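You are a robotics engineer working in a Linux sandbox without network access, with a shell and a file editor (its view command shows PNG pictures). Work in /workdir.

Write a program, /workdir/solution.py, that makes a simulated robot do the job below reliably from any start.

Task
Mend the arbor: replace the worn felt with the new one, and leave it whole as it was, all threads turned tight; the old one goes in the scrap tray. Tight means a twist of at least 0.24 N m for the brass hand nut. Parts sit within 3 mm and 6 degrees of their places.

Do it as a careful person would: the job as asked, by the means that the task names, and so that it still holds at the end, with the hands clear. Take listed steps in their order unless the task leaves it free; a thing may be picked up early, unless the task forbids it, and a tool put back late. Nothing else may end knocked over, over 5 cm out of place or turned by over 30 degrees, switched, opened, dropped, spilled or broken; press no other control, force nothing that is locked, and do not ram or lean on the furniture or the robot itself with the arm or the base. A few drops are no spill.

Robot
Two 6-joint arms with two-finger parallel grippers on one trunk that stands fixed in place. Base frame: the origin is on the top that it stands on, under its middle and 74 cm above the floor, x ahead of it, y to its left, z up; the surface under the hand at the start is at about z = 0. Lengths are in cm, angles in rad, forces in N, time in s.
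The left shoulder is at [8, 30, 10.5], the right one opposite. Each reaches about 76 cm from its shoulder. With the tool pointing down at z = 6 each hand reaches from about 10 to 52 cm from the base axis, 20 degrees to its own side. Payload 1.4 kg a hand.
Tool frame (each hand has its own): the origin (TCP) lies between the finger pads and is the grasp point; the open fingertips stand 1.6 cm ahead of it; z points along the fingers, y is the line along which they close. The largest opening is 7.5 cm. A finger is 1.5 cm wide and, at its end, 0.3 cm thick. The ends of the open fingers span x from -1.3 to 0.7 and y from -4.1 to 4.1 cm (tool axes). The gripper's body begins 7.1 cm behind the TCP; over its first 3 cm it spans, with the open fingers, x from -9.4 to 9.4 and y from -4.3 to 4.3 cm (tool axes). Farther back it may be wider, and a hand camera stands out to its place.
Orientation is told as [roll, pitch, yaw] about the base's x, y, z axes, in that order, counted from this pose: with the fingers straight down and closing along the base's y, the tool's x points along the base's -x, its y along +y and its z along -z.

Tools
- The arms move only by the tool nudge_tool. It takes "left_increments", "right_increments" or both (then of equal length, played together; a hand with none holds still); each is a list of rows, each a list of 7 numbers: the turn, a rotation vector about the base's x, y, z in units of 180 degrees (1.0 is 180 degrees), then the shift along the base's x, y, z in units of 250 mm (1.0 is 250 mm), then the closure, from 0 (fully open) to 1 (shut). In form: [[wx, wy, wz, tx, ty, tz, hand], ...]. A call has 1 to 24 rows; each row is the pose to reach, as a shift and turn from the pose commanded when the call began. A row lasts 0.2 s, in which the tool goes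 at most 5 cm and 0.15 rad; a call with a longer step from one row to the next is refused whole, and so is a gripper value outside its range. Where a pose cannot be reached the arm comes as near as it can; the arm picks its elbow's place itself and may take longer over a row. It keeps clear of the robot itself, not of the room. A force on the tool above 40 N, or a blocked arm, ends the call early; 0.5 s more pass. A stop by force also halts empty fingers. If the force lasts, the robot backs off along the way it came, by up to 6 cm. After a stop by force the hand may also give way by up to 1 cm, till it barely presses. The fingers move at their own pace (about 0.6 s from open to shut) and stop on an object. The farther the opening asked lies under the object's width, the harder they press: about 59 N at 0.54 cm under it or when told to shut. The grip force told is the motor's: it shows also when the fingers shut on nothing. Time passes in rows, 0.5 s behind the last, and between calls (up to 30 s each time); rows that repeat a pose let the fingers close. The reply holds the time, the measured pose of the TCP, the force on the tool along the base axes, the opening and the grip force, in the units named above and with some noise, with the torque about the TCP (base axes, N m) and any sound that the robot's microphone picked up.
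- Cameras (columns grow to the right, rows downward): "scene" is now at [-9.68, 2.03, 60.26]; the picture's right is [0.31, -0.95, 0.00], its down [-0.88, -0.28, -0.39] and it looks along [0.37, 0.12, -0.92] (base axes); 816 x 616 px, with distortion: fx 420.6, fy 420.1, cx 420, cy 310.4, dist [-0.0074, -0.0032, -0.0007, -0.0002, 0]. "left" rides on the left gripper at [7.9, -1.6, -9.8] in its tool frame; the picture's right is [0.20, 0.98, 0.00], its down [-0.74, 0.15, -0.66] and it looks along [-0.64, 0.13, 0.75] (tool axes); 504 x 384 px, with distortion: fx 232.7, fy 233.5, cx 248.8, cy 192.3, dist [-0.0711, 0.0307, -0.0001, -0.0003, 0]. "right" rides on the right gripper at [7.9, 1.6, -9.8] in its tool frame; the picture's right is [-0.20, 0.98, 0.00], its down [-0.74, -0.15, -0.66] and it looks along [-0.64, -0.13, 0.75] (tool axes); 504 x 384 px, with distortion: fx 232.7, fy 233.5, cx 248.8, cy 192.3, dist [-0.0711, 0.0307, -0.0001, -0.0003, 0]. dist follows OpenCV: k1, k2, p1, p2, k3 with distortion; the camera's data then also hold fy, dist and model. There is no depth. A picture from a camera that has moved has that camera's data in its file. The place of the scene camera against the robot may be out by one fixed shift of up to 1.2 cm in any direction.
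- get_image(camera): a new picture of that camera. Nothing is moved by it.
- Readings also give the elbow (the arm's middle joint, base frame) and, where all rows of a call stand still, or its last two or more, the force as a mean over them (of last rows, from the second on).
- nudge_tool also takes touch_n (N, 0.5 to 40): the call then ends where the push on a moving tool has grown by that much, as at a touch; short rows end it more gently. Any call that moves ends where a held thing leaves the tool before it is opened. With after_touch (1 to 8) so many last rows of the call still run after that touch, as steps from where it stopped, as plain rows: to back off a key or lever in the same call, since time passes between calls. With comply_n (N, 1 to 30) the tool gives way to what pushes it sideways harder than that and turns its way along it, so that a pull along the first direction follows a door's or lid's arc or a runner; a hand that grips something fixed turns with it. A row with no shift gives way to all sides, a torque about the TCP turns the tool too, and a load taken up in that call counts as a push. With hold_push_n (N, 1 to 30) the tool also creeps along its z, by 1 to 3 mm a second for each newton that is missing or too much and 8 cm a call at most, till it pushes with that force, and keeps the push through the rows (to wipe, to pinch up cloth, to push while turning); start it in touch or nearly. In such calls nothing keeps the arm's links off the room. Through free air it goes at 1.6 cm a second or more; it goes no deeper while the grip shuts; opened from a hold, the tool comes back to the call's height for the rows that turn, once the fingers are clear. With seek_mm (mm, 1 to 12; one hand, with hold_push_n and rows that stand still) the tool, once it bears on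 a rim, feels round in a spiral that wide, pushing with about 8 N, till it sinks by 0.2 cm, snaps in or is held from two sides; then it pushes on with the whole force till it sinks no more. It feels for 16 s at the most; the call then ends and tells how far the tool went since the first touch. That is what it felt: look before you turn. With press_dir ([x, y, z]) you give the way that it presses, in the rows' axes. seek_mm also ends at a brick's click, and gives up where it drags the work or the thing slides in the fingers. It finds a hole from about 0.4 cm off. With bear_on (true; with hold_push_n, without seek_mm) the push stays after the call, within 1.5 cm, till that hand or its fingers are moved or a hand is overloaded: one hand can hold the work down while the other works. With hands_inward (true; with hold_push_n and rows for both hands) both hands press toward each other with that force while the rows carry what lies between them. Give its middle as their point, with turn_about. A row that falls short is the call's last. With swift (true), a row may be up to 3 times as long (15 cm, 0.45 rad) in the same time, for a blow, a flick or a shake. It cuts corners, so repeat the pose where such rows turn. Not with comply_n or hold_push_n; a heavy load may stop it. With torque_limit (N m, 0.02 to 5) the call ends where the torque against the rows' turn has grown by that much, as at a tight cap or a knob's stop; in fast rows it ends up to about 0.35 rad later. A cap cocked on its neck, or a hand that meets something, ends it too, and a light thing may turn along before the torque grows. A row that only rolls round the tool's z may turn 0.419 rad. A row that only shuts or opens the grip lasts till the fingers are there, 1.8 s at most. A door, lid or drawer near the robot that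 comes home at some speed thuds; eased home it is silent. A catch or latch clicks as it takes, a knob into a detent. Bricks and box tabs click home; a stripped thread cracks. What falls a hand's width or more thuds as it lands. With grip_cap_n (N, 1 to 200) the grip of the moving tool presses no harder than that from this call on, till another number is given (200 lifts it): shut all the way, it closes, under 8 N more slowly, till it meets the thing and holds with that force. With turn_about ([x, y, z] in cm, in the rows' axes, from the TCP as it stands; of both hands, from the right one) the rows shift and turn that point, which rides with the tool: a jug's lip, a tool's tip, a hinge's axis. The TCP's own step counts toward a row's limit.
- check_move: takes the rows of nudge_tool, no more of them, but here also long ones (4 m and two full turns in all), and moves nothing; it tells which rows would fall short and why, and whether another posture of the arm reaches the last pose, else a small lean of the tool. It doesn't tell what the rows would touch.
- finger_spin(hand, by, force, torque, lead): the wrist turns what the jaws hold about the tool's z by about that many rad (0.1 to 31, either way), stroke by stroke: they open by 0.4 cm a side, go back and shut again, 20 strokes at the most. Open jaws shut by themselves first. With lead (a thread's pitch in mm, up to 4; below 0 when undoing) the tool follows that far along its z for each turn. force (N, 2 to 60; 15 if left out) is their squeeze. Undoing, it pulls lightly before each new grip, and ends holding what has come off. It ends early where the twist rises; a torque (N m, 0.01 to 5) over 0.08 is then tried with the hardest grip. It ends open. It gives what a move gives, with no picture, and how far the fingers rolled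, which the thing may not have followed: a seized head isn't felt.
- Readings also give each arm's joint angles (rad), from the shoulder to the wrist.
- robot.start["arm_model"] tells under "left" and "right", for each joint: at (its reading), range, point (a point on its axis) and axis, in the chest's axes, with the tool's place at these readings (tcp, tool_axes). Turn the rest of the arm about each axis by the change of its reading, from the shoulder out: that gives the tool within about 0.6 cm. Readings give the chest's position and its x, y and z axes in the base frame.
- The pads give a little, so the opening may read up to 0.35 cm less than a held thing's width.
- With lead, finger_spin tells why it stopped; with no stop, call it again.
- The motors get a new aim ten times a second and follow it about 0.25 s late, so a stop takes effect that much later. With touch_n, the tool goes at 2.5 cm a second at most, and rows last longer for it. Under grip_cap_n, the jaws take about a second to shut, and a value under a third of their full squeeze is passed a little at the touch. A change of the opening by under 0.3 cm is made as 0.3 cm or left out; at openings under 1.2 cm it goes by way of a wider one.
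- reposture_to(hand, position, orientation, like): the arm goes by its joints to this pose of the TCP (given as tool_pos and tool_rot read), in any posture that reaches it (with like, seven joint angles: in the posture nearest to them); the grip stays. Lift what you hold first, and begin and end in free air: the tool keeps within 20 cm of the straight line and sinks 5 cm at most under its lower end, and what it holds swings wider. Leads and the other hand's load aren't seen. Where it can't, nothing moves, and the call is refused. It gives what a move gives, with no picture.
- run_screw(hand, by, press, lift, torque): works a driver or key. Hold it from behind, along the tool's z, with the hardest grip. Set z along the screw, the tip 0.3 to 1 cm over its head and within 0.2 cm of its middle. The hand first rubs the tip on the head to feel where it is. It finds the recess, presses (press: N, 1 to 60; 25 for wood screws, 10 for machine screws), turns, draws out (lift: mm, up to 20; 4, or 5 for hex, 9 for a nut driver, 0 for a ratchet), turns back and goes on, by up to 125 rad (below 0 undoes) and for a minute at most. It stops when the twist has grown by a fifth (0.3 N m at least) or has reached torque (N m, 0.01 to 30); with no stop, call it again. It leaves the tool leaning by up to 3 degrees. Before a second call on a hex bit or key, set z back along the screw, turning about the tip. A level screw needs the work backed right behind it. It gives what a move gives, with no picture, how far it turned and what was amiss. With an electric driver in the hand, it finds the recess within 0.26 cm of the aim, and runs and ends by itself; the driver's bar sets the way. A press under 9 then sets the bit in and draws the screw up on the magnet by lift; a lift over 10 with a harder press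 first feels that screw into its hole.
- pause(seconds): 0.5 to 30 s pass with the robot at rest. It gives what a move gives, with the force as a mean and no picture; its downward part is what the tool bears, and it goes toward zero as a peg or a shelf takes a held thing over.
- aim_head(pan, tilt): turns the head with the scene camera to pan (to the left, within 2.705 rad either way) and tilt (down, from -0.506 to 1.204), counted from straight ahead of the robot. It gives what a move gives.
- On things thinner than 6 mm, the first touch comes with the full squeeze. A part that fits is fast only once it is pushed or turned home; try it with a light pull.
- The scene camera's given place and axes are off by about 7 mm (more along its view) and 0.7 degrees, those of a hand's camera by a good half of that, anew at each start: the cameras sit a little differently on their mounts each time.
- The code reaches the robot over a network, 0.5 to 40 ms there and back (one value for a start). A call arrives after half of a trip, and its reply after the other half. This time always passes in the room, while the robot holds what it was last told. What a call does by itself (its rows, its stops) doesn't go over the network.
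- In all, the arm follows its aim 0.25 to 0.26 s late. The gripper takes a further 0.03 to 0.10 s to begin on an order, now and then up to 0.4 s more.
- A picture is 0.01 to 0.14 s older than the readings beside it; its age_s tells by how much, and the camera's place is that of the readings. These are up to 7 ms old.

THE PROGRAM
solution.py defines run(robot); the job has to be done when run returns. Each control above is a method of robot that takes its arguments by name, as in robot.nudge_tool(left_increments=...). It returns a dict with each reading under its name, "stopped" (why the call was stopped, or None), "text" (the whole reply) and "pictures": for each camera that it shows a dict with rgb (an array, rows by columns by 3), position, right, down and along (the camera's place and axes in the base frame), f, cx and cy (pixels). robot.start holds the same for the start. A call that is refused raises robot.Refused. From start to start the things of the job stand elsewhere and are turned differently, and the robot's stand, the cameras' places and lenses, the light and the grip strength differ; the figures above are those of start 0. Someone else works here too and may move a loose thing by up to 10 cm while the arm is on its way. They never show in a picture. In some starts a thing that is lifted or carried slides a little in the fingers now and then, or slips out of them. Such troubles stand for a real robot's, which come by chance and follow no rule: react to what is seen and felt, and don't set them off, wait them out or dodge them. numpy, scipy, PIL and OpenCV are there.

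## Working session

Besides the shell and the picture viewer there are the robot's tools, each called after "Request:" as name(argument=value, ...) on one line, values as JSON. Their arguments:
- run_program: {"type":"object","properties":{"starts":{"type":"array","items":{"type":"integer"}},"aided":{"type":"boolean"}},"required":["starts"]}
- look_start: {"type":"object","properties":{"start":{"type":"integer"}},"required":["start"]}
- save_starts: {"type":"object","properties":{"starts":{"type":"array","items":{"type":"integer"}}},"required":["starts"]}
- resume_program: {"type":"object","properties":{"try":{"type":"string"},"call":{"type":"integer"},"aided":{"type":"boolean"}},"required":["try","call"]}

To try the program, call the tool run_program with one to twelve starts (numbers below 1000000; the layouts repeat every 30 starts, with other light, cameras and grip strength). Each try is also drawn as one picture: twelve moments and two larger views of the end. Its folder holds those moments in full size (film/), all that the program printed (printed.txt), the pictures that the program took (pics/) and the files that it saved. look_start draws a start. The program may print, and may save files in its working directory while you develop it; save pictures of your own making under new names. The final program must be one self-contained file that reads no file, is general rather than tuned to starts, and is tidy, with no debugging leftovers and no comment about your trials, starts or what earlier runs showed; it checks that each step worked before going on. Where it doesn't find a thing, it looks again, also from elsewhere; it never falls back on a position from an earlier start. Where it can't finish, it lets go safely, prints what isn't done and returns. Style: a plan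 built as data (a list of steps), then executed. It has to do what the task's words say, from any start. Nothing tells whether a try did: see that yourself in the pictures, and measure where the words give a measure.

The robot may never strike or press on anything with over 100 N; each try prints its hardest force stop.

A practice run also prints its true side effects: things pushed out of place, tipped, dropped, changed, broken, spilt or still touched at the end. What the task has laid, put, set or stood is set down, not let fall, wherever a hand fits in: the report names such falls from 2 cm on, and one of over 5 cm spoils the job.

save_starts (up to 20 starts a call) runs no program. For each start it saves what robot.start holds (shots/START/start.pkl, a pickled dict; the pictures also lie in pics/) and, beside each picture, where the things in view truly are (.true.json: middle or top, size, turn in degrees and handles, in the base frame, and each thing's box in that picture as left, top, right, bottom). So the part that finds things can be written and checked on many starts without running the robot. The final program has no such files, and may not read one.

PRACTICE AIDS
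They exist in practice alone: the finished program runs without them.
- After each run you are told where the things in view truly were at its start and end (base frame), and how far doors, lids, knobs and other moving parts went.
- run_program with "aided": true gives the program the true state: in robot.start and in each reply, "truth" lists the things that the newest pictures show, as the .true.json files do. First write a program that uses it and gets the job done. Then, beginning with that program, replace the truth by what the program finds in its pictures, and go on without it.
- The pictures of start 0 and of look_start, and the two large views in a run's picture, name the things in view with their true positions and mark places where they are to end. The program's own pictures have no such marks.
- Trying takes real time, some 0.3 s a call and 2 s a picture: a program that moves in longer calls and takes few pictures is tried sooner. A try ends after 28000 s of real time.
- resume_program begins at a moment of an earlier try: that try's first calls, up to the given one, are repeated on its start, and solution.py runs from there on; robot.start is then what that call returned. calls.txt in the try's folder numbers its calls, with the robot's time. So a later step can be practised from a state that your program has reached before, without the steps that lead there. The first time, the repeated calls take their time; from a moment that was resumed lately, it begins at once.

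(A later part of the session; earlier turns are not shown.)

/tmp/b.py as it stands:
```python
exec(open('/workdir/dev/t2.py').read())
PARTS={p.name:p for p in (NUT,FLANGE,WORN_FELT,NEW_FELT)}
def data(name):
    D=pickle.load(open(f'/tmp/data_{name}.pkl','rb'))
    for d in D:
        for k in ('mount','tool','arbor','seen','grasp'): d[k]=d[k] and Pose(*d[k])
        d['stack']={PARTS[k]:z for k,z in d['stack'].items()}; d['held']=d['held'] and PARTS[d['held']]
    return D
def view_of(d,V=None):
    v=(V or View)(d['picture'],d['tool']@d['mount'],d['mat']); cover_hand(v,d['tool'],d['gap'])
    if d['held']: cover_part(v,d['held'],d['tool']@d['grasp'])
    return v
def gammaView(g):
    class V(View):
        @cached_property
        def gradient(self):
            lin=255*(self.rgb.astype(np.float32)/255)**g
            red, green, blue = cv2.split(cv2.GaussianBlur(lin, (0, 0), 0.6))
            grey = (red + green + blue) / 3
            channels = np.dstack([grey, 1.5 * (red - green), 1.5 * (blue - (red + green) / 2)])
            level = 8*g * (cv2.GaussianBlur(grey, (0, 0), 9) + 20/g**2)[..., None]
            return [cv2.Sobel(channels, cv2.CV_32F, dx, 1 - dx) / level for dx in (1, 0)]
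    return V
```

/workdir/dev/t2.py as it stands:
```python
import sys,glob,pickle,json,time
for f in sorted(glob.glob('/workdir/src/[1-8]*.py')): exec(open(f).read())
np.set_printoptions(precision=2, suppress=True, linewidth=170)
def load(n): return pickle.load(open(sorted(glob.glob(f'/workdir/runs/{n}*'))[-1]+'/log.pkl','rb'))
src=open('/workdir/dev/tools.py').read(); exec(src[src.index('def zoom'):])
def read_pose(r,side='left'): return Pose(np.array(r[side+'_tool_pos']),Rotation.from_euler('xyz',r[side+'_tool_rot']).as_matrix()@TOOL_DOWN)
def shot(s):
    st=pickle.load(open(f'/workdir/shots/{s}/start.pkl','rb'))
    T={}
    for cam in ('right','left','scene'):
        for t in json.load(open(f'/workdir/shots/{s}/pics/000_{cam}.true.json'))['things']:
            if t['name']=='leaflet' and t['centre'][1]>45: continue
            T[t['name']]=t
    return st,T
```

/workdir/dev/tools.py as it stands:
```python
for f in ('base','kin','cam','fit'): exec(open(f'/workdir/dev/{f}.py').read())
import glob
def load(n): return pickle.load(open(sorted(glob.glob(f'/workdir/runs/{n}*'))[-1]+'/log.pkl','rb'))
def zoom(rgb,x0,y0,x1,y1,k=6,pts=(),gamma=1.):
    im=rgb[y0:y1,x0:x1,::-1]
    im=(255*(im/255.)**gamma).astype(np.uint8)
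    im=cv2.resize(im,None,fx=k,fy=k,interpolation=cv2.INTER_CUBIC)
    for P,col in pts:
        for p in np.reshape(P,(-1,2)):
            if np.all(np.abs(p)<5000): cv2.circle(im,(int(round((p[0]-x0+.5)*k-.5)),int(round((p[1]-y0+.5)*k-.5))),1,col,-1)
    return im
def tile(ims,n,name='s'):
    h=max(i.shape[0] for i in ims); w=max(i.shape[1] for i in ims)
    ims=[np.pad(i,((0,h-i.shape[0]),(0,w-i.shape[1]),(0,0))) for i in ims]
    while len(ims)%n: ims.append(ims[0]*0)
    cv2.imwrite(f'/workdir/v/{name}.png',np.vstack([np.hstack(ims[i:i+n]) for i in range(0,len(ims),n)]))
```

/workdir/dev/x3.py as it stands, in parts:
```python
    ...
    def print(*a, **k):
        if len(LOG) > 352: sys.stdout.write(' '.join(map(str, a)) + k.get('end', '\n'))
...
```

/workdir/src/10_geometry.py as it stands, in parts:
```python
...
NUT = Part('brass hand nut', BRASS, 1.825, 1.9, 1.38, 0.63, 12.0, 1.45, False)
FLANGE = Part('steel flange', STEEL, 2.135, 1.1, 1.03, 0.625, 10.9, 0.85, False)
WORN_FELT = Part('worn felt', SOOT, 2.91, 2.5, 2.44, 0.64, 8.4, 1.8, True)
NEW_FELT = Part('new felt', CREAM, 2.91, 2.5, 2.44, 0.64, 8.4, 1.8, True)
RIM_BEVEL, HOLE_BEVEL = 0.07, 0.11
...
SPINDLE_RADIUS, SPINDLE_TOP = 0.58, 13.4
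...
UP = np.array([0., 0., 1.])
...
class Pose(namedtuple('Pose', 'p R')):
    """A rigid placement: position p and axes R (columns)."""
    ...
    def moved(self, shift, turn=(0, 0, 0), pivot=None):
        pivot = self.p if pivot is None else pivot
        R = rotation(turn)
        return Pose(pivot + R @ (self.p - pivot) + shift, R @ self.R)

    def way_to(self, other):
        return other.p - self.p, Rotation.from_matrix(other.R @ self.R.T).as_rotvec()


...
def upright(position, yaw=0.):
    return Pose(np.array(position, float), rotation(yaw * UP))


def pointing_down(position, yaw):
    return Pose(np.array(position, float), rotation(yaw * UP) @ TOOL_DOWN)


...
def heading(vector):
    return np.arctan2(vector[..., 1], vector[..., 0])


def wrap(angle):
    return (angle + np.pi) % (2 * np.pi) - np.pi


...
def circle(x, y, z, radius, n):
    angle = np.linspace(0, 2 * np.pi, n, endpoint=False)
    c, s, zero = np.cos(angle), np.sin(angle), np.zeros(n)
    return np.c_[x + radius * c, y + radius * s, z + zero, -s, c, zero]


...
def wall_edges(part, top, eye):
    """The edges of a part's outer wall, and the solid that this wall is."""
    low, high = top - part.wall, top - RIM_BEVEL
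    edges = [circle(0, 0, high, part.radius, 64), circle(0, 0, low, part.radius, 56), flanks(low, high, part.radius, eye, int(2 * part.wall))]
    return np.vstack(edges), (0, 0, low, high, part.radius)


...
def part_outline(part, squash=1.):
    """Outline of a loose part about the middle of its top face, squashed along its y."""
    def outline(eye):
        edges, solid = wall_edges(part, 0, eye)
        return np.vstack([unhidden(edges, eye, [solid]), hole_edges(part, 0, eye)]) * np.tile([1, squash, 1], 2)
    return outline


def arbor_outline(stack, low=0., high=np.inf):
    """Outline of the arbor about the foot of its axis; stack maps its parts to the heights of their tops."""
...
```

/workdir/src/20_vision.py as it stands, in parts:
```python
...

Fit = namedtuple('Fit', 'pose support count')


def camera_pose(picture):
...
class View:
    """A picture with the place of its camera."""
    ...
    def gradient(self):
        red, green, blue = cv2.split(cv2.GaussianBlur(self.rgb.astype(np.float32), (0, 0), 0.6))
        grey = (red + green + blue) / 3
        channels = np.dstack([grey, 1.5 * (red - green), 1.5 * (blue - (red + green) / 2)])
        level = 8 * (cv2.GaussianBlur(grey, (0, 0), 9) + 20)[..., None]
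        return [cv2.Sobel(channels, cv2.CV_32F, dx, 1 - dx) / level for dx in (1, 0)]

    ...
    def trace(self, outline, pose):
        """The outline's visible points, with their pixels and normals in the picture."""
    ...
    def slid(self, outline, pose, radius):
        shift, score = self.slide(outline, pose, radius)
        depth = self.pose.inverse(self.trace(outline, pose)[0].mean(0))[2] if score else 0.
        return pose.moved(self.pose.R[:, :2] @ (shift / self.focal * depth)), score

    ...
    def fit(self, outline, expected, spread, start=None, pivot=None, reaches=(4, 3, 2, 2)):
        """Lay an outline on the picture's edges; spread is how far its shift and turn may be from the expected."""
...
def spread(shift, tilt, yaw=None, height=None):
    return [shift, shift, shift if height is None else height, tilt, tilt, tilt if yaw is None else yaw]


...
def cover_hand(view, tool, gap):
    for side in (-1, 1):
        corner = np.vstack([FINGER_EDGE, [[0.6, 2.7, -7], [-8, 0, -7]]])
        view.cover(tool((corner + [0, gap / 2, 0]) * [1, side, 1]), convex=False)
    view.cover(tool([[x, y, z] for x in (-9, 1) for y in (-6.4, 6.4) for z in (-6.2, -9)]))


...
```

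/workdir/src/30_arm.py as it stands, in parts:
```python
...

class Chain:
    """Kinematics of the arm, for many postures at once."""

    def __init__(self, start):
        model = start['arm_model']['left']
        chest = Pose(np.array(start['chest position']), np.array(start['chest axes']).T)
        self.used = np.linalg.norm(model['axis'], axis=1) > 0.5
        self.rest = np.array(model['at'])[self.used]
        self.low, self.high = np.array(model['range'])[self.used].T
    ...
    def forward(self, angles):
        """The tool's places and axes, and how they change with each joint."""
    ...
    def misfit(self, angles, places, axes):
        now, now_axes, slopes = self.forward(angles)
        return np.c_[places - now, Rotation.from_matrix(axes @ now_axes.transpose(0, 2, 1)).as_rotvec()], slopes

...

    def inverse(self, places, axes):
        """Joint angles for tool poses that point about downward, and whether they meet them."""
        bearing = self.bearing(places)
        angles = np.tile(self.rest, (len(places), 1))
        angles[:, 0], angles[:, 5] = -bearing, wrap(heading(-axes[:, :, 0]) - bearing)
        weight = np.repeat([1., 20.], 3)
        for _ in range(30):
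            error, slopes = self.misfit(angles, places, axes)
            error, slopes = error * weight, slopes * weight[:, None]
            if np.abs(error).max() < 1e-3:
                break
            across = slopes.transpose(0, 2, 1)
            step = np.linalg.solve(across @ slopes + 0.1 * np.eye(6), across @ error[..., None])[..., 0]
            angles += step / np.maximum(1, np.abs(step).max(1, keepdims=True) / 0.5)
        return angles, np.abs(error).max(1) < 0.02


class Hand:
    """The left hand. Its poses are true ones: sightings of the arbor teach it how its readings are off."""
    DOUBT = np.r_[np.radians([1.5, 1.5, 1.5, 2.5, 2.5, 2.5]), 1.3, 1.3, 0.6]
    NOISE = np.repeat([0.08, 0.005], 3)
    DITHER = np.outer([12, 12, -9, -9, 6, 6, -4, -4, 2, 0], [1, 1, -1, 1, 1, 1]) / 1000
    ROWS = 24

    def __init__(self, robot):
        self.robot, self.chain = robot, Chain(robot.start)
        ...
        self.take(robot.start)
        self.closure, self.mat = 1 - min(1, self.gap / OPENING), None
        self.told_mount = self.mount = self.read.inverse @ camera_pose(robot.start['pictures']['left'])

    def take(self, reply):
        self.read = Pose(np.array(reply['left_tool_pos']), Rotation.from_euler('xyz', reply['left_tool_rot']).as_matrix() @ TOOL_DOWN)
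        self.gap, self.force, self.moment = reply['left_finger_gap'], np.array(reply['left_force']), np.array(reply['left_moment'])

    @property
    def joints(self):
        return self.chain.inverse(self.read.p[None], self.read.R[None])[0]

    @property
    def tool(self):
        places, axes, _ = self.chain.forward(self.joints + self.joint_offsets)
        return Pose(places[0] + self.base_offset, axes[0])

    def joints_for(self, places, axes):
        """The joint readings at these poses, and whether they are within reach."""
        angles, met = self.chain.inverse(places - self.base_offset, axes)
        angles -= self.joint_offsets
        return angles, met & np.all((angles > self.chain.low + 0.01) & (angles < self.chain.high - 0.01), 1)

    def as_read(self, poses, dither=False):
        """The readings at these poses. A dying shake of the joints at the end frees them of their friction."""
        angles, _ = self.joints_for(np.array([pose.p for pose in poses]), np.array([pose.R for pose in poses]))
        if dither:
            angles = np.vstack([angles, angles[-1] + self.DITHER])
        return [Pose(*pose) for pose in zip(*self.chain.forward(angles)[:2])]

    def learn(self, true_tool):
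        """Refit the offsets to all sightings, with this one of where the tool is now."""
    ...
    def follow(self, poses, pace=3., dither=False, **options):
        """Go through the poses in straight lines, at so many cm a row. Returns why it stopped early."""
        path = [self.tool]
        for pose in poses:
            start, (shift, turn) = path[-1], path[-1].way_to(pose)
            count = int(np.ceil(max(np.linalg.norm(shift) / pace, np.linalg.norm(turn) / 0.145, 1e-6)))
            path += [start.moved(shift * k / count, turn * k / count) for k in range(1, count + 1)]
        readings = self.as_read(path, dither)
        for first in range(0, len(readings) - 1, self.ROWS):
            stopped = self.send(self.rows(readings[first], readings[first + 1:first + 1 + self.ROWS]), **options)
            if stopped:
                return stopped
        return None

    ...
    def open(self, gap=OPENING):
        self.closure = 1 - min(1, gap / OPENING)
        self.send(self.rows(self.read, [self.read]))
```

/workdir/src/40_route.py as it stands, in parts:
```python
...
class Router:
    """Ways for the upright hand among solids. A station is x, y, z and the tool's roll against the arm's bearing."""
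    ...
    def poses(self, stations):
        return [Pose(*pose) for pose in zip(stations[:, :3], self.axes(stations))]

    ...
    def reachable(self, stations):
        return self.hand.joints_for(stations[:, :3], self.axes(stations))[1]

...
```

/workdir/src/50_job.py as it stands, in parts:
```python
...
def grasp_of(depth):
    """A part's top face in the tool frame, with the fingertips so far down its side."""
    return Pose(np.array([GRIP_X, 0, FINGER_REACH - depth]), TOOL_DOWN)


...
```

```bash
cd /workdir; python3 - <<'E'
p='src/30_arm.py'; s=open(p).read()
a=s.index("    def inverse(self, places, axes):"); b=s.index("class Hand:")
s=s[:a]+'''    def inverse(self, places, axes, margin=-1.):
        """Joint angles for tool poses that point about downward, and whether they meet them.

        Where a joint comes within the margin of its end, the tool keeps its place and leans.
        """
        bearing, low, high = self.bearing(places), self.low + margin, self.high - margin
        angles = np.tile(self.rest, (len(places), 1))
        angles[:, 0], angles[:, 5] = -bearing, wrap(heading(-axes[:, :, 0]) - bearing)
        weight = np.repeat([1., 3.], 3)
        for _ in range(30):
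            error, slopes = self.misfit(angles, places, axes)
            slopes = slopes * weight[:, None]
            pull = np.einsum('nij,ni->nj', slopes, error * weight)
            free = np.where(pull > 0, angles < high, angles > low)
            slopes *= free[:, None]
            step = np.linalg.solve(slopes.transpose(0, 2, 1) @ slopes + 0.1 * np.eye(6), (pull * free)[..., None])[..., 0]
            angles = np.clip(angles + step / np.maximum(1, np.abs(step).max(1, keepdims=True) / 0.5), low, high)
            if np.abs(step).max() < 1e-5:
                break
        return angles, (np.linalg.norm(error[:, :3], axis=1) < 0.1) & (np.linalg.norm(error[:, 3:], axis=1) < 0.13)


'''+s[b:]
a=s.index("    @property\n    def tool(self):"); b=s.index("    def as_read(")
s=s[:a]+'''    @property
    def tool(self):
        return self.tool_at(self.joints)

    def tool_at(self, joints):
        places, axes, _ = self.chain.forward(joints + self.joint_offsets)
        return Pose(places[0] + self.base_offset, axes[0])

    def joints_for(self, places, axes):
        """The joint readings at these poses, and whether they are within reach."""
        return self.chain.inverse(places - self.base_offset, axes, self.joint_offsets, 0.025)

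    def nearest(self, pose):
        return self.tool_at(self.joints_for(pose.p[None], pose.R[None])[0])

'''+s[b:]
s=s.replace("def inverse(self, places, axes, margin=-1.):","def inverse(self, places, axes, offsets=0., margin=-1.):")
s=s.replace("error, slopes = self.misfit(angles, places, axes)\n            slopes = slopes * weight","error, slopes = self.misfit(angles + offsets, places, axes)\n            slopes = slopes * weight")
open(p,'w').write(s)
E
cat > /tmp/a.py <<'E'
exec(open('/workdir/dev/t2.py').read())
class R: start=shot(4)[0]
h=Hand(R)
for off in (0,-3,-6):
    h.joint_offsets[3]=np.radians(off)
    for xy in ((19,7),(15,-10),(30,20)):
        out=[]
        for z in (2,10,13,15,16,17,18,20):
            P=pointing_down([*xy,z],-1.); a,ok=h.joints_for(P.p[None],P.R[None]); N=h.nearest(P); d,t=P.way_to(N)
            out.append('%d:%s %.2f %.1f'%(z,'ok' if ok[0] else 'NO',np.linalg.norm(d),np.degrees(np.linalg.norm(t))))
        print(off,xy,*out,sep=' | ')
import time
st=np.random.default_rng(0).uniform([5,-15,2,-1.9],[40,35,17,1.9],(300,4)); r=Router(h,None,None); t=time.time(); print(r.reachable(st).mean(),time.time()-t)
t=time.time(); h.tool; print(time.time()-t, h.read.way_to(h.tool_at(h.joints-h.joint_offsets)))
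E
python3 /tmp/a.py
```

```text
0 | (19, 7) | 2:ok 0.00 0.0 | 10:ok 0.00 0.0 | 13:ok 0.00 0.0 | 15:ok 0.00 0.0 | 16:ok 0.00 0.0 | 17:ok 0.00 0.0 | 18:ok 0.01 2.2 | 20:ok 0.05 7.0
0 | (15, -10) | 2:ok 0.00 0.0 | 10:ok 0.00 0.0 | 13:ok 0.02 4.5 | 15:NO 0.56 6.7 | 16:NO 0.84 7.9 | 17:NO 1.18 8.9 | 18:NO 0.07 12.5 | 20:NO 0.62 14.9
0 | (30, 20) | 2:ok 0.00 0.0 | 10:ok 0.00 0.0 | 13:ok 0.00 0.0 | 15:ok 0.00 0.0 | 16:ok 0.00 0.0 | 17:ok 0.00 0.0 | 18:ok 0.01 1.9 | 20:ok 0.04 6.6
-3 | (19, 7) | 2:ok 0.00 0.0 | 10:ok 0.00 0.0 | 13:ok 0.00 0.0 | 15:ok 0.00 0.0 | 16:ok 0.00 0.4 | 17:ok 0.02 2.8 | 18:ok 0.03 5.2 | 20:NO 0.06 9.9
-3 | (15, -10) | 2:ok 0.00 0.0 | 10:ok 1.13 2.9 | 13:NO 0.31 5.6 | 15:NO 0.72 8.1 | 16:NO 1.01 9.2 | 17:NO 1.36 10.3 | 18:NO 0.62 13.1 | 20:NO 0.66 16.3
-3 | (30, 20) | 2:ok 0.00 0.0 | 10:ok 0.00 0.0 | 13:ok 0.00 0.0 | 15:ok 0.00 0.0 | 16:ok 0.00 0.1 | 17:ok 0.02 2.5 | 18:ok 0.03 4.9 | 20:NO 0.06 9.6
-6 | (19, 7) | 2:ok 0.00 0.0 | 10:ok 0.00 0.0 | 13:ok 0.00 0.0 | 15:ok 0.01 1.1 | 16:ok 0.02 3.5 | 17:ok 0.04 5.8 | 18:NO 0.05 8.2 | 20:NO 0.08 12.8
-6 | (15, -10) | 2:ok 0.00 0.0 | 10:ok 0.02 3.3 | 13:NO 0.45 7.0 | 15:NO 0.90 9.5 | 16:NO 1.20 10.6 | 17:NO 1.30 11.9 | 18:NO 0.67 14.5 | 20:NO 0.71 17.8
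-6 | (30, 20) | 2:ok 0.00 0.0 | 10:ok 0.00 0.0 | 13:ok 0.00 0.0 | 15:ok 0.01 0.8 | 16:ok 0.02 3.2 | 17:ok 0.04 5.6 | 18:NO 0.05 7.9 | 20:NO 0.08 12.6
0.7133333333333334 0.036853790283203125
0.000986337661743164 (array([ 0., -0.,  0.]), array([0., 0., 0.]))
```

```bash
cd /workdir; python3 - <<'E'
p='src/30_arm.py'; s=open(p).read()
a=s.index("            slopes = slopes * weight[:, None]\n"); b=s.index("            angles = np.clip(angles + step")
s=s[:a]+'''            slopes *= weight[:, None]
            step = damped_solve(slopes, error * weight)
            free = np.where(step > 0, angles < high, angles > low)
            step = damped_solve(slopes * free[:, None], error * weight)
'''+s[b:]
s=s.replace('''class Chain:''','''def damped_solve(matrices, vectors):
    across = matrices.transpose(0, 2, 1)
    return np.linalg.solve(across @ matrices + 0.1 * np.eye(6), across @ vectors[..., None])[..., 0]


class Chain:''')
s=s.replace("< 0.13)","< 0.15)")
open(p,'w').write(s)
E
python3 /tmp/a.py
```

```text
0 | (19, 7) | 2:ok 0.00 0.0 | 10:ok 0.00 0.0 | 13:ok 0.00 0.0 | 15:ok 0.00 0.0 | 16:ok 0.00 0.0 | 17:ok 0.00 0.0 | 18:ok 0.01 2.2 | 20:ok 0.05 7.0
0 | (15, -10) | 2:ok 0.00 0.0 | 10:ok 0.00 0.0 | 13:ok 0.02 4.5 | 15:ok 0.04 7.6 | 16:NO 0.05 9.2 | 17:NO 0.06 10.9 | 18:NO 0.07 12.5 | 20:NO 0.09 15.9
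0 | (30, 20) | 2:ok 0.00 0.0 | 10:ok 0.00 0.0 | 13:ok 0.00 0.0 | 15:ok 0.00 0.0 | 16:ok 0.00 0.0 | 17:ok 0.00 0.0 | 18:ok 0.01 1.9 | 20:ok 0.04 6.6
-3 | (19, 7) | 2:ok 0.00 0.0 | 10:ok 0.00 0.0 | 13:ok 0.00 0.0 | 15:ok 0.00 0.0 | 16:ok 0.00 0.4 | 17:ok 0.02 2.8 | 18:ok 0.03 5.2 | 20:NO 0.06 9.9
-3 | (15, -10) | 2:ok 0.00 0.0 | 10:ok 0.01 1.6 | 13:ok 0.03 6.1 | 15:NO 0.05 9.2 | 16:NO 0.06 10.8 | 17:NO 0.07 12.4 | 18:NO 0.07 14.0 | 20:NO 0.09 17.3
-3 | (30, 20) | 2:ok 0.00 0.0 | 10:ok 0.00 0.0 | 13:ok 0.00 0.0 | 15:ok 0.00 0.0 | 16:ok 0.00 0.1 | 17:ok 0.02 2.5 | 18:ok 0.03 4.9 | 20:NO 0.06 9.6
-6 | (19, 7) | 2:ok 0.00 0.0 | 10:ok 0.00 0.0 | 13:ok 0.00 0.0 | 15:ok 0.01 1.1 | 16:ok 0.02 3.5 | 17:ok 0.04 5.8 | 18:ok 0.05 8.2 | 20:NO 0.08 12.8
-6 | (15, -10) | 2:ok 0.00 0.0 | 10:ok 0.02 3.3 | 13:ok 0.04 7.7 | 15:NO 0.06 10.8 | 16:NO 0.06 12.4 | 17:NO 0.07 14.0 | 18:NO 0.08 15.6 | 20:NO 0.10 18.9
-6 | (30, 20) | 2:ok 0.00 0.0 | 10:ok 0.00 0.0 | 13:ok 0.00 0.0 | 15:ok 0.01 0.8 | 16:ok 0.02 3.2 | 17:ok 0.04 5.6 | 18:ok 0.05 7.9 | 20:NO 0.08 12.6
0.8233333333333334 0.0384058952331543
0.000888824462890625 (array([ 0., -0.,  0.]), array([0., 0., 0.]))
```

```bash
cd /workdir; python3 - <<'E'
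p='src/30_arm.py'; s=open(p).read()
a=s.index("        path = [self.tool]\n"); b=s.index("        for first in range(0, len(readings)")
s=s[:a]+'''        path = in_steps([self.tool, *poses], pace, 0.144)
        readings = in_steps([self.read, *self.as_read(path[1:], dither)], 4.8, 0.149)
'''+s[b:]
s=s.replace('''class Chain:''','''def in_steps(poses, length, angle):
    """The poses, with so many between them that no step shifts or turns by more than this."""
    path = poses[:1]
    for start, end in zip(poses, poses[1:]):
        shift, turn = start.way_to(end)
        count = int(np.ceil(max(np.linalg.norm(shift) / length, np.linalg.norm(turn) / angle, 1e-6)))
        path += [start.moved(shift * k / count, turn * k / count) for k in range(1, count + 1)]
    return path


class Chain:''')
open(p,'w').write(s)

p='src/20_vision.py'; s=open(p).read()
s=s.replace('''        red, green, blue = cv2.split(cv2.GaussianBlur(self.rgb.astype(np.float32), (0, 0), 0.6))
''','''        light = (self.rgb.astype(np.float32) / 255) ** GAMMA
        red, green, blue = cv2.split(cv2.GaussianBlur(light, (0, 0), 0.6))
''')
s=s.replace("level = 8 * (cv2.GaussianBlur(grey, (0, 0), 9) + 20)[..., None]","level = 8 * GAMMA * (cv2.GaussianBlur(grey, (0, 0), 9) + 0.02)[..., None]")
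s=s.replace("Fit = namedtuple('Fit', 'pose support count')\n","Fit = namedtuple('Fit', 'pose support count')\nGAMMA = 2.\n")
open(p,'w').write(s)
E
cat > /tmp/a.py <<'E'
exec(open('/tmp/b.py').read())
for name in ('015_start2','026_start0','026_start5','026_start6'):
  D=data(name)
  for g in (1,2):
    V=gammaView(g); res={}
    for d in D:
        if d['held'] or not d['stack']: continue
        v=view_of(d,V); f=v.fit(arbor_outline(d['stack'],high=6),d['arbor'],spread(.15,.006),d['seen'],d['tool'].p); A=f.pose
        top=max(d['stack'],key=d['stack'].get); hub=A([0,0,d['stack'][top]]); ray=hub-v.pose.p
        if np.linalg.norm(ray)>15: continue
        ray/=np.linalg.norm(ray); o=part_outline(top); E=A@upright(d['stack'][top]*UP)
        f1=v.fit(o,E,spread(.02,.002,height=.5)); f2=v.fit(o,f1.pose,spread(.5,.002))
        res.setdefault(top.name[:3]+('N' if NEW_FELT in d['stack'] else ''),[]).append([(f2.pose.p-f1.pose.p)@ray,f.support,f1.support])
    print(name,g,*['%s %d %s'%(k,len(a),np.mean(a,0)) for k,a in res.items()],sep=' | ')
E
python3 /tmp/a.py
```

```text
015_start2 | 1 | bra 15 [0.02 0.93 0.9 ] | ste 3 [0.1  0.93 0.68] | wor 2 [0.   0.91 0.78] | braN 4 [0.19 0.92 0.83]
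015_start2 | 2 | bra 15 [-0.01  0.92  0.9 ] | ste 3 [0.09 0.9  0.63] | wor 2 [-0.01  0.88  0.66] | braN 4 [0.17 0.88 0.82]
026_start0 | 1 | bra 12 [0.02 0.93 0.9 ]
026_start0 | 2 | bra 12 [-0.03  0.93  0.89]
026_start5 | 1 | bra 12 [-0.02  0.95  0.85] | ste 1 [-0.    0.91  0.68] | wor 2 [0.03 0.89 0.73] | braN 16 [0.17 0.9  0.83]
026_start5 | 2 | bra 12 [-0.06  0.93  0.86] | ste 1 [0.02 0.89 0.6 ] | wor 2 [-0.01  0.86  0.62] | braN 16 [0.12 0.88 0.77]
026_start6 | 1 | bra 15 [0.01 0.94 0.89] | ste 1 [0.06 0.96 0.66] | wor 3 [0.01 0.92 0.76] | newN 1 [-0.07  0.94  0.84] | steN 1 [0.47 0.97 0.64] | braN 16 [0.1  0.89 0.85]
026_start6 | 2 | bra 15 [-0.03  0.92  0.9 ] | ste 1 [0.05 0.92 0.58] | wor 3 [-0.01  0.88  0.7 ] | newN 1 [-0.04  0.88  0.83] | steN 1 [0.43 0.92 0.65] | braN 16 [0.08 0.86 0.81]
```

```bash
cd /workdir; cat > /tmp/a.py <<'E'
exec(open('/tmp/b.py').read())
ims=[]
for name in ('015_start2','026_start5'):
    D=data(name); done=set()
    for d in D:
        if not d['stack']: continue
        top=d['held'] or max(d['stack'],key=d['stack'].get); key=top.name[:3]+('N' if NEW_FELT in d['stack'] else '')+('H' if d['held'] else '')
        if key in done or key not in ('bra','braN','steN','braNH','steNH') or d['tool'].p[2]>16.3: continue
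        done.add(key)
        v=view_of(d); f=v.fit(arbor_outline(d['stack'],high=6),d['arbor'],spread(.15,.006),d['seen'],d['tool'].p); A=f.pose
        o=part_outline(top)
        if d['held']:
            v=View(d['picture'],d['mount']); P=v.fit(o,grasp_of(top.grip_depth),[0.4, 0.02, 0.3, 0.01, .003, 0.01],d['grasp']).pose
        else: P=v.fit(o,A@upright(d['stack'][top]*UP),spread(.02,.002,height=.5)).pose
        _,px,_=v.trace(o,P); c=px.mean(0).astype(int); box=(c[0]-50,c[1]-55,c[0]+50,c[1]+45)
        im=zoom(v.rgb,*box,4,[(px,(0,0,255))],.8); cv2.putText(im,key,(2,12),0,.45,(0,255,255)); ims.append(im)
tile(ims,5)
E
python3 /tmp/a.py
```

```text
(no output)
```

View /workdir/v/s.png

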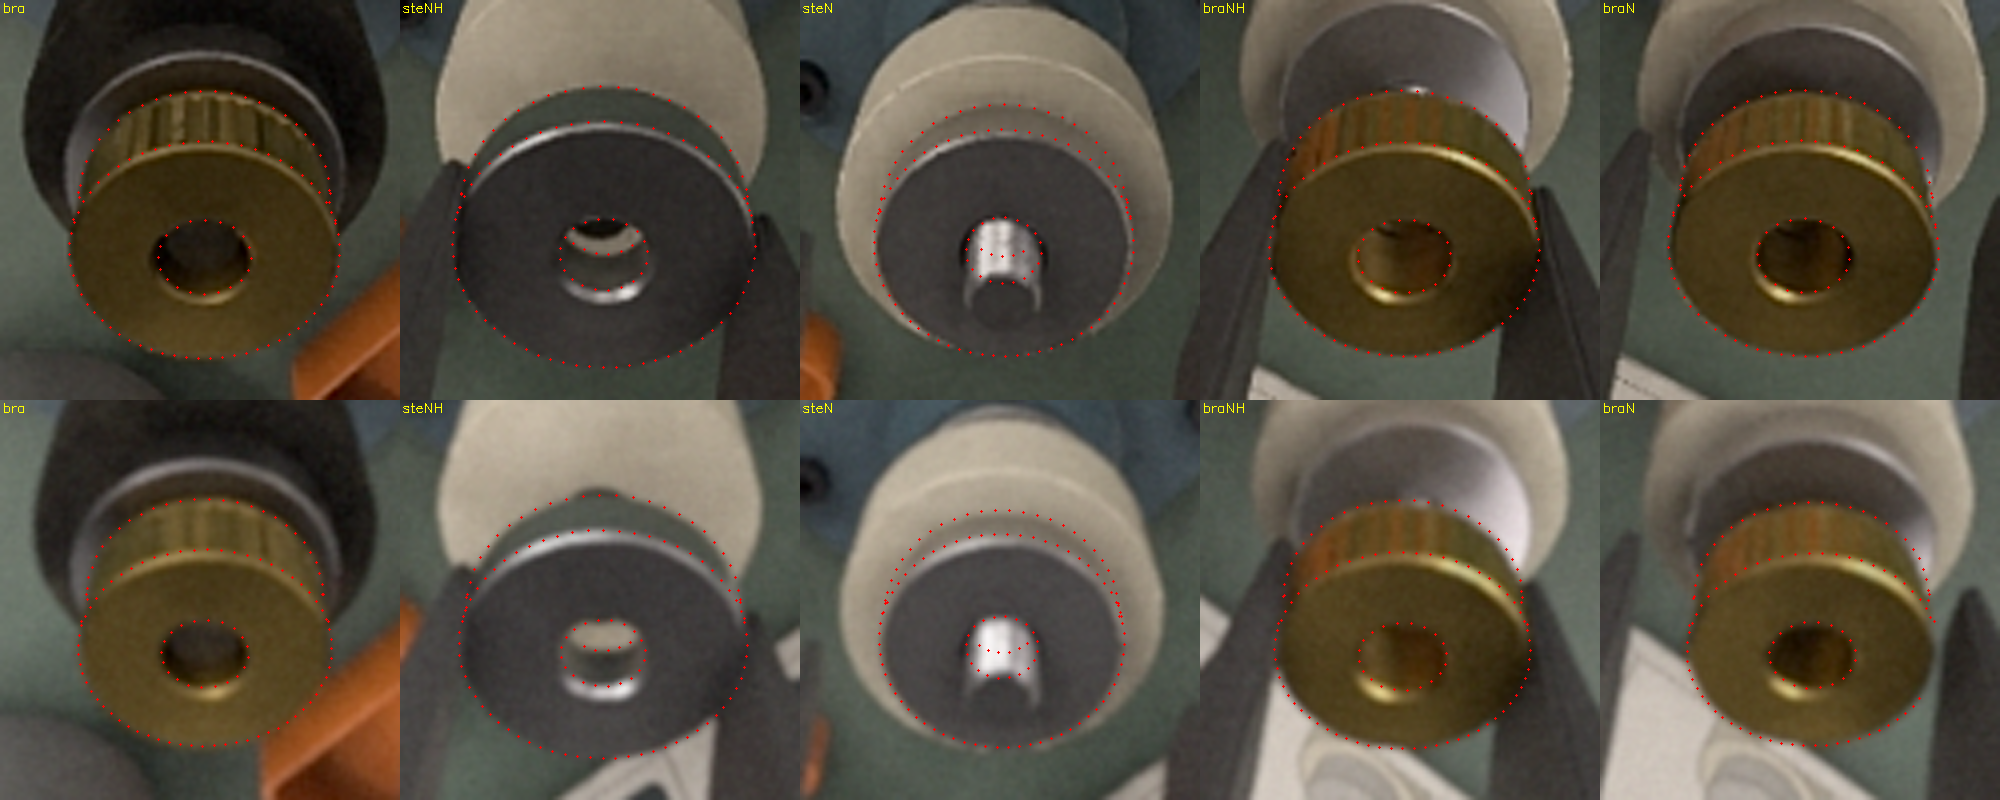

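```bash
cd /workdir; cat >> /tmp/b.py <<'E'
def silhouette(part,squash=1.):
    def outline(eye):
        edges,(_,_,low,high,radius)=wall_edges(part,0,eye)
        near=edges[:,:2]@eye[:2]>radius**2
        keep=np.where(edges[:,2]>high-1e-6,~near,np.where(edges[:,2]<low+1e-6,near,True))
        return edges[keep]*np.tile([1,squash,1],2)
    return outline
E
cat > /tmp/a.py <<'E'
exec(open('/tmp/b.py').read())
def evaluate(D,g,high,sil,cov):
    V=gammaView(g); res={}
    for d in D:
        part=d['held']
        if not part or d['tool'].p[2]>16.6 or part.name not in d['truth']: continue
        key=part.name[:5]
        if len(res.get(key,[]))>=8: continue
        v=view_of(d,V); f=v.fit(arbor_outline(d['stack'],high=high),d['arbor'],spread(.15,.006),d['seen'],d['tool'].p)
        local=V(d['picture'],d['mount']); o=(silhouette if sil else part_outline)(part, min(1, (d['gap'] + 0.15) / (2 * part.radius)) if part.soft else 1)
        if cov: cover_hand(local,upright([0,0,0]),d['gap'])
        G=local.fit(o,grasp_of(part.grip_depth),[0.4, 0.02, 0.3, 0.01, .003, 0.01],d['grasp'])
        P=f.pose.inverse@d['tool']@G.pose; t=d['truth'][part.name]
        err=P([0,0,-part.height/2])-(np.array(t['centre'])-[19,7,0]); err=(f.pose.inverse@d['tool']).R.T@err
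        res.setdefault(key,[]).append(np.r_[err,G.support])
    return ' '.join('%s %s'%(k,np.mean(a,0)) for k,a in res.items())
for name in ('015_start2','026_start5','026_start6'):
  D=data(name); print(name)
  for args in [(2,8.5,0,0),(2,8.5,0,1),(2,8.5,1,0),(2,8.5,1,1),(2,6,1,1)]:
    print(' ',args,evaluate(D,*args))
  V=gammaView(2); res={}
  for d in D:
        if d['held'] or not d['stack']: continue
        v=view_of(d,V); f=v.fit(arbor_outline(d['stack'],high=8.5),d['arbor'],spread(.15,.006),d['seen'],d['tool'].p); A=f.pose
        top=max(d['stack'],key=d['stack'].get); hub=A([0,0,d['stack'][top]]); ray=hub-v.pose.p
        if np.linalg.norm(ray)>15: continue
        ray/=np.linalg.norm(ray); o=silhouette(top); E=A@upright(d['stack'][top]*UP)
        f1=v.fit(o,E,spread(.02,.002,height=.5)); f2=v.fit(o,f1.pose,spread(.5,.002))
        res.setdefault(top.name[:3]+('N' if NEW_FELT in d['stack'] else ''),[]).append([(f2.pose.p-f1.pose.p)@ray,f.support,f1.support])
  print('  on spindle',*['%s %d %s'%(k,len(a),np.mean(a,0)) for k,a in res.items()],sep=' | ')
E
python3 /tmp/a.py
```

```text
015_start2
  (2, 8.5, 0, 0) new f [-0.08  0.03  0.07  0.89] steel [-0.09  0.01  0.09  0.89] brass [-0.1  -0.02  0.05  0.79]
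  (2, 8.5, 0, 1) new f [-0.06  0.02  0.04  0.94] steel [-0.09  0.    0.09  0.93] brass [-0.1  -0.02  0.05  0.94]
  (2, 8.5, 1, 0) new f [-0.06  0.02  0.05  0.89] steel [-0.1   0.01  0.11  0.91] brass [-0.11 -0.02  0.07  0.78]
  (2, 8.5, 1, 1) new f [-0.04  0.02  0.02  1.  ] steel [-0.1   0.    0.11  0.99] brass [-0.11 -0.02  0.06  0.97]
  (2, 6, 1, 1) new f [-0.03  0.03  0.02  1.  ] steel [-0.09  0.05  0.12  0.99] brass [-0.18  0.01  0.01  0.97]
  on spindle | bra 15 [0.01 0.91 0.93] | ste 3 [0.08 0.9  0.61] | wor 2 [-0.01  0.89  0.88] | braN 4 [0.13 0.88 0.86]
026_start5
  (2, 8.5, 0, 0) new f [-0.01  0.03 -0.05  0.91] steel [-0.    0.03  0.03  0.72] brass [-0.05  0.05  0.    0.69]
  (2, 8.5, 0, 1) new f [ 0.01  0.03 -0.08  0.94] steel [-0.01  0.03  0.03  0.82] brass [-0.07  0.04  0.02  0.83]
  (2, 8.5, 1, 0) new f [-0.    0.03 -0.07  0.96] steel [-0.04  0.04  0.06  0.72] brass [-0.12  0.05  0.05  0.74]
  (2, 8.5, 1, 1) new f [ 0.02  0.03 -0.11  0.97] steel [-0.04  0.03  0.04  0.87] brass [-0.12  0.04  0.05  0.93]
  (2, 6, 1, 1) new f [ 0.03  0.04 -0.11  0.97] steel [-0.09  0.05  0.02  0.87] brass [-0.13 -0.    0.06  0.93]
  on spindle | bra 12 [-0.03  0.92  0.91] | ste 1 [0.06 0.9  0.58] | wor 2 [-0.02  0.89  0.82] | braN 16 [0.16 0.89 0.82]
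026_start6
  (2, 8.5, 0, 0) new f [-0.05  0.05  0.04  0.9 ] steel [-0.1   0.02  0.07  0.86] brass [-0.01 -0.05 -0.02  0.82]
  (2, 8.5, 0, 1) new f [-0.02  0.04 -0.    0.94] steel [-0.11  0.01  0.07  0.92] brass [-0.01 -0.06 -0.02  0.89]
  (2, 8.5, 1, 0) new f [-0.04  0.05  0.01  0.85] steel [-0.12  0.02  0.08  0.89] brass [-0.06 -0.05  0.03  0.88]
  (2, 8.5, 1, 1) new f [-0.01  0.05 -0.04  0.94] steel [-0.12  0.01  0.08  0.99] brass [-0.06 -0.06  0.03  1.  ]
  (2, 6, 1, 1) new f [-0.    0.04 -0.03  0.94] steel [-0.08  0.05  0.12  0.99] brass [-0.12 -0.06  0.02  1.  ]
  on spindle | bra 15 [-0.02  0.91  0.95] | ste 1 [0.14 0.91 0.58] | wor 3 [-0.01  0.89  0.88] | newN 1 [-0.01  0.9   0.99] | steN 1 [0.14 0.92 0.86] | braN 16 [0.1  0.87 0.86]
```

```bash
cd /workdir; cat > /tmp/a.py <<'E'
exec(open('/tmp/b.py').read())
def rim(part): return lambda eye: circle(0,0,-RIM_BEVEL,part.radius,64)
def top(part,v,A,tops,o):
    fits=[]
    for z in tops:
        E=A@upright(z*UP); fits.append(v.fit(o,E,spread(.05,.01,height=.4),v.slid(o,E,4)[0]))
    f=max(fits,key=lambda f:f.support); return A.inverse(f.pose.p)[2],f.support
for name in ('015_start2','026_start5','026_start6','026_start0'):
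  D=data(name); seen={}
  for d in D:
        if d['held'] or not d['stack']: continue
        t=max(d['stack'],key=d['stack'].get); key=t.name[:3]+('N' if NEW_FELT in d['stack'] else '')
        seen[key]=seen.get(key,0)+1
        if seen[key] not in (1,2,9): continue
        v=view_of(d); f=v.fit(arbor_outline(d['stack'],high=8.5),d['arbor'],spread(.15,.006),d['seen'],d['tool'].p); A=f.pose; v=v
        nxt={WORN_FELT:FLANGE,NEW_FELT:FLANGE,FLANGE:NUT}.get(t); out=[]
        for p in (t,nxt):
            if p:
                tops=np.arange(p.seat,SPINDLE_TOP+.1,.35)+p.height
                out+= [np.array(top(p,v,A,tops,rim(p))),np.array(top(p,v,A,tops,part_outline(p)))]
        print(name,key,'z%.1f'%d['tool'].p[2],d['truth'][t.name]['foot_top_z'][1],*out)
E
python3 /tmp/a.py
```

```text
015_start2 bra z16.7 13.9 [14.  1.] [13.99  0.95]
015_start2 bra z16.9 13.9 [13.97  1.  ] [13.99  0.93]
015_start2 bra z14.6 14.3 [14.4   0.89] [14.4   0.88]
015_start2 ste z16.9 12.0 [11.96  1.  ] [11.96  0.61] [13.3   0.16] [13.12  0.33]
015_start2 ste z12.7 12.0 [12.01  0.97] [12.01  0.64] [15.77  0.11] [13.68  0.1 ]
015_start2 wor z17.1 10.9 [10.97  0.88] [10.96  0.71] [12.29  0.3 ] [12.25  0.28]
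015_start2 wor z10.7 10.9 [10.93  0.77] [10.93  0.7 ] [11.68  0.19] [13.23  0.16]
015_start2 newN z14.3 10.9 [10.9   0.95] [10.89  0.87] [11.89  0.23] [11.91  0.18]
015_start2 steN z15.5 12.0 [12.08  0.69] [11.97  0.62] [13.08  0.12] [13.    0.19]
015_start2 braN z15.0 14.9 [14.87  0.95] [14.85  0.91]
015_start2 braN z14.5 14.8 [14.73  0.95] [14.71  0.89]
026_start5 bra z16.9 13.9 [13.98  0.98] [13.97  0.95]
026_start5 bra z16.7 13.9 [13.95  1.  ] [13.94  0.96]
026_start5 bra z14.7 14.3 [14.46  0.89] [14.42  0.9 ]
026_start5 ste z16.9 12.0 [12.02  0.97] [12.03  0.64] [13.03  0.2 ] [13.2   0.31]
026_start5 ste z12.7 12.0 [12.05  0.97] [12.06  0.61] [13.72  0.19] [13.71  0.15]
026_start5 wor z17.0 10.9 [10.94  0.84] [10.96  0.74] [12.19  0.33] [12.18  0.26]
026_start5 wor z10.6 10.9 [10.96  0.62] [10.97  0.63] [11.78  0.22] [12.07  0.17]
026_start5 newN z14.1 10.9 [10.94  0.91] [10.94  0.84] [11.87  0.23] [11.92  0.23]
026_start5 steN z15.6 12.0 [12.17  0.66] [11.8   0.64] [13.21  0.16] [13.    0.24]
026_start5 braN z15.0 14.9 [14.94  0.8 ] [14.91  0.81]
026_start5 braN z14.7 14.8 [14.84  0.88] [14.81  0.86]
026_start5 braN z14.1 14.2 [14.21  0.82] [14.19  0.83]
026_start6 bra z16.9 13.9 [13.98  0.95] [13.97  0.92]
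026_start6 bra z16.7 13.9 [13.96  0.95] [13.96  0.92]
026_start6 bra z14.5 14.3 [14.41  0.98] [14.41  0.94]
026_start6 ste z16.8 12.0 [11.97  1.  ] [12.19  0.63] [13.48  0.11] [13.07  0.3 ]
026_start6 ste z12.7 12.0 [12.    0.94] [11.99  0.61] [15.3   0.09] [13.69  0.09]
026_start6 wor z16.9 10.9 [10.93  0.88] [10.93  0.71] [12.19  0.3 ] [12.12  0.24]
026_start6 wor z10.6 10.9 [10.93  0.75] [10.93  0.72] [11.7   0.22] [12.05  0.14]
026_start6 newN z14.1 10.9 [10.94  0.95] [10.93  0.84] [11.89  0.28] [11.91  0.19]
026_start6 steN z15.5 12.0 [11.94  0.69] [11.92  0.64] [13.1   0.11] [13.04  0.22]
026_start6 braN z15.1 14.9 [14.9   0.92] [14.87  0.94]
026_start6 braN z14.6 14.8 [14.8   0.94] [14.78  0.91]
026_start6 braN z14.2 14.2 [14.17  0.87] [14.15  0.84]
026_start0 bra z16.4 13.9 [13.95  0.97] [13.94  0.95]
026_start0 bra z16.8 13.9 [13.98  1.  ] [13.98  0.93]
026_start0 bra z14.4 14.3 [14.43  0.93] [14.42  0.93]
```

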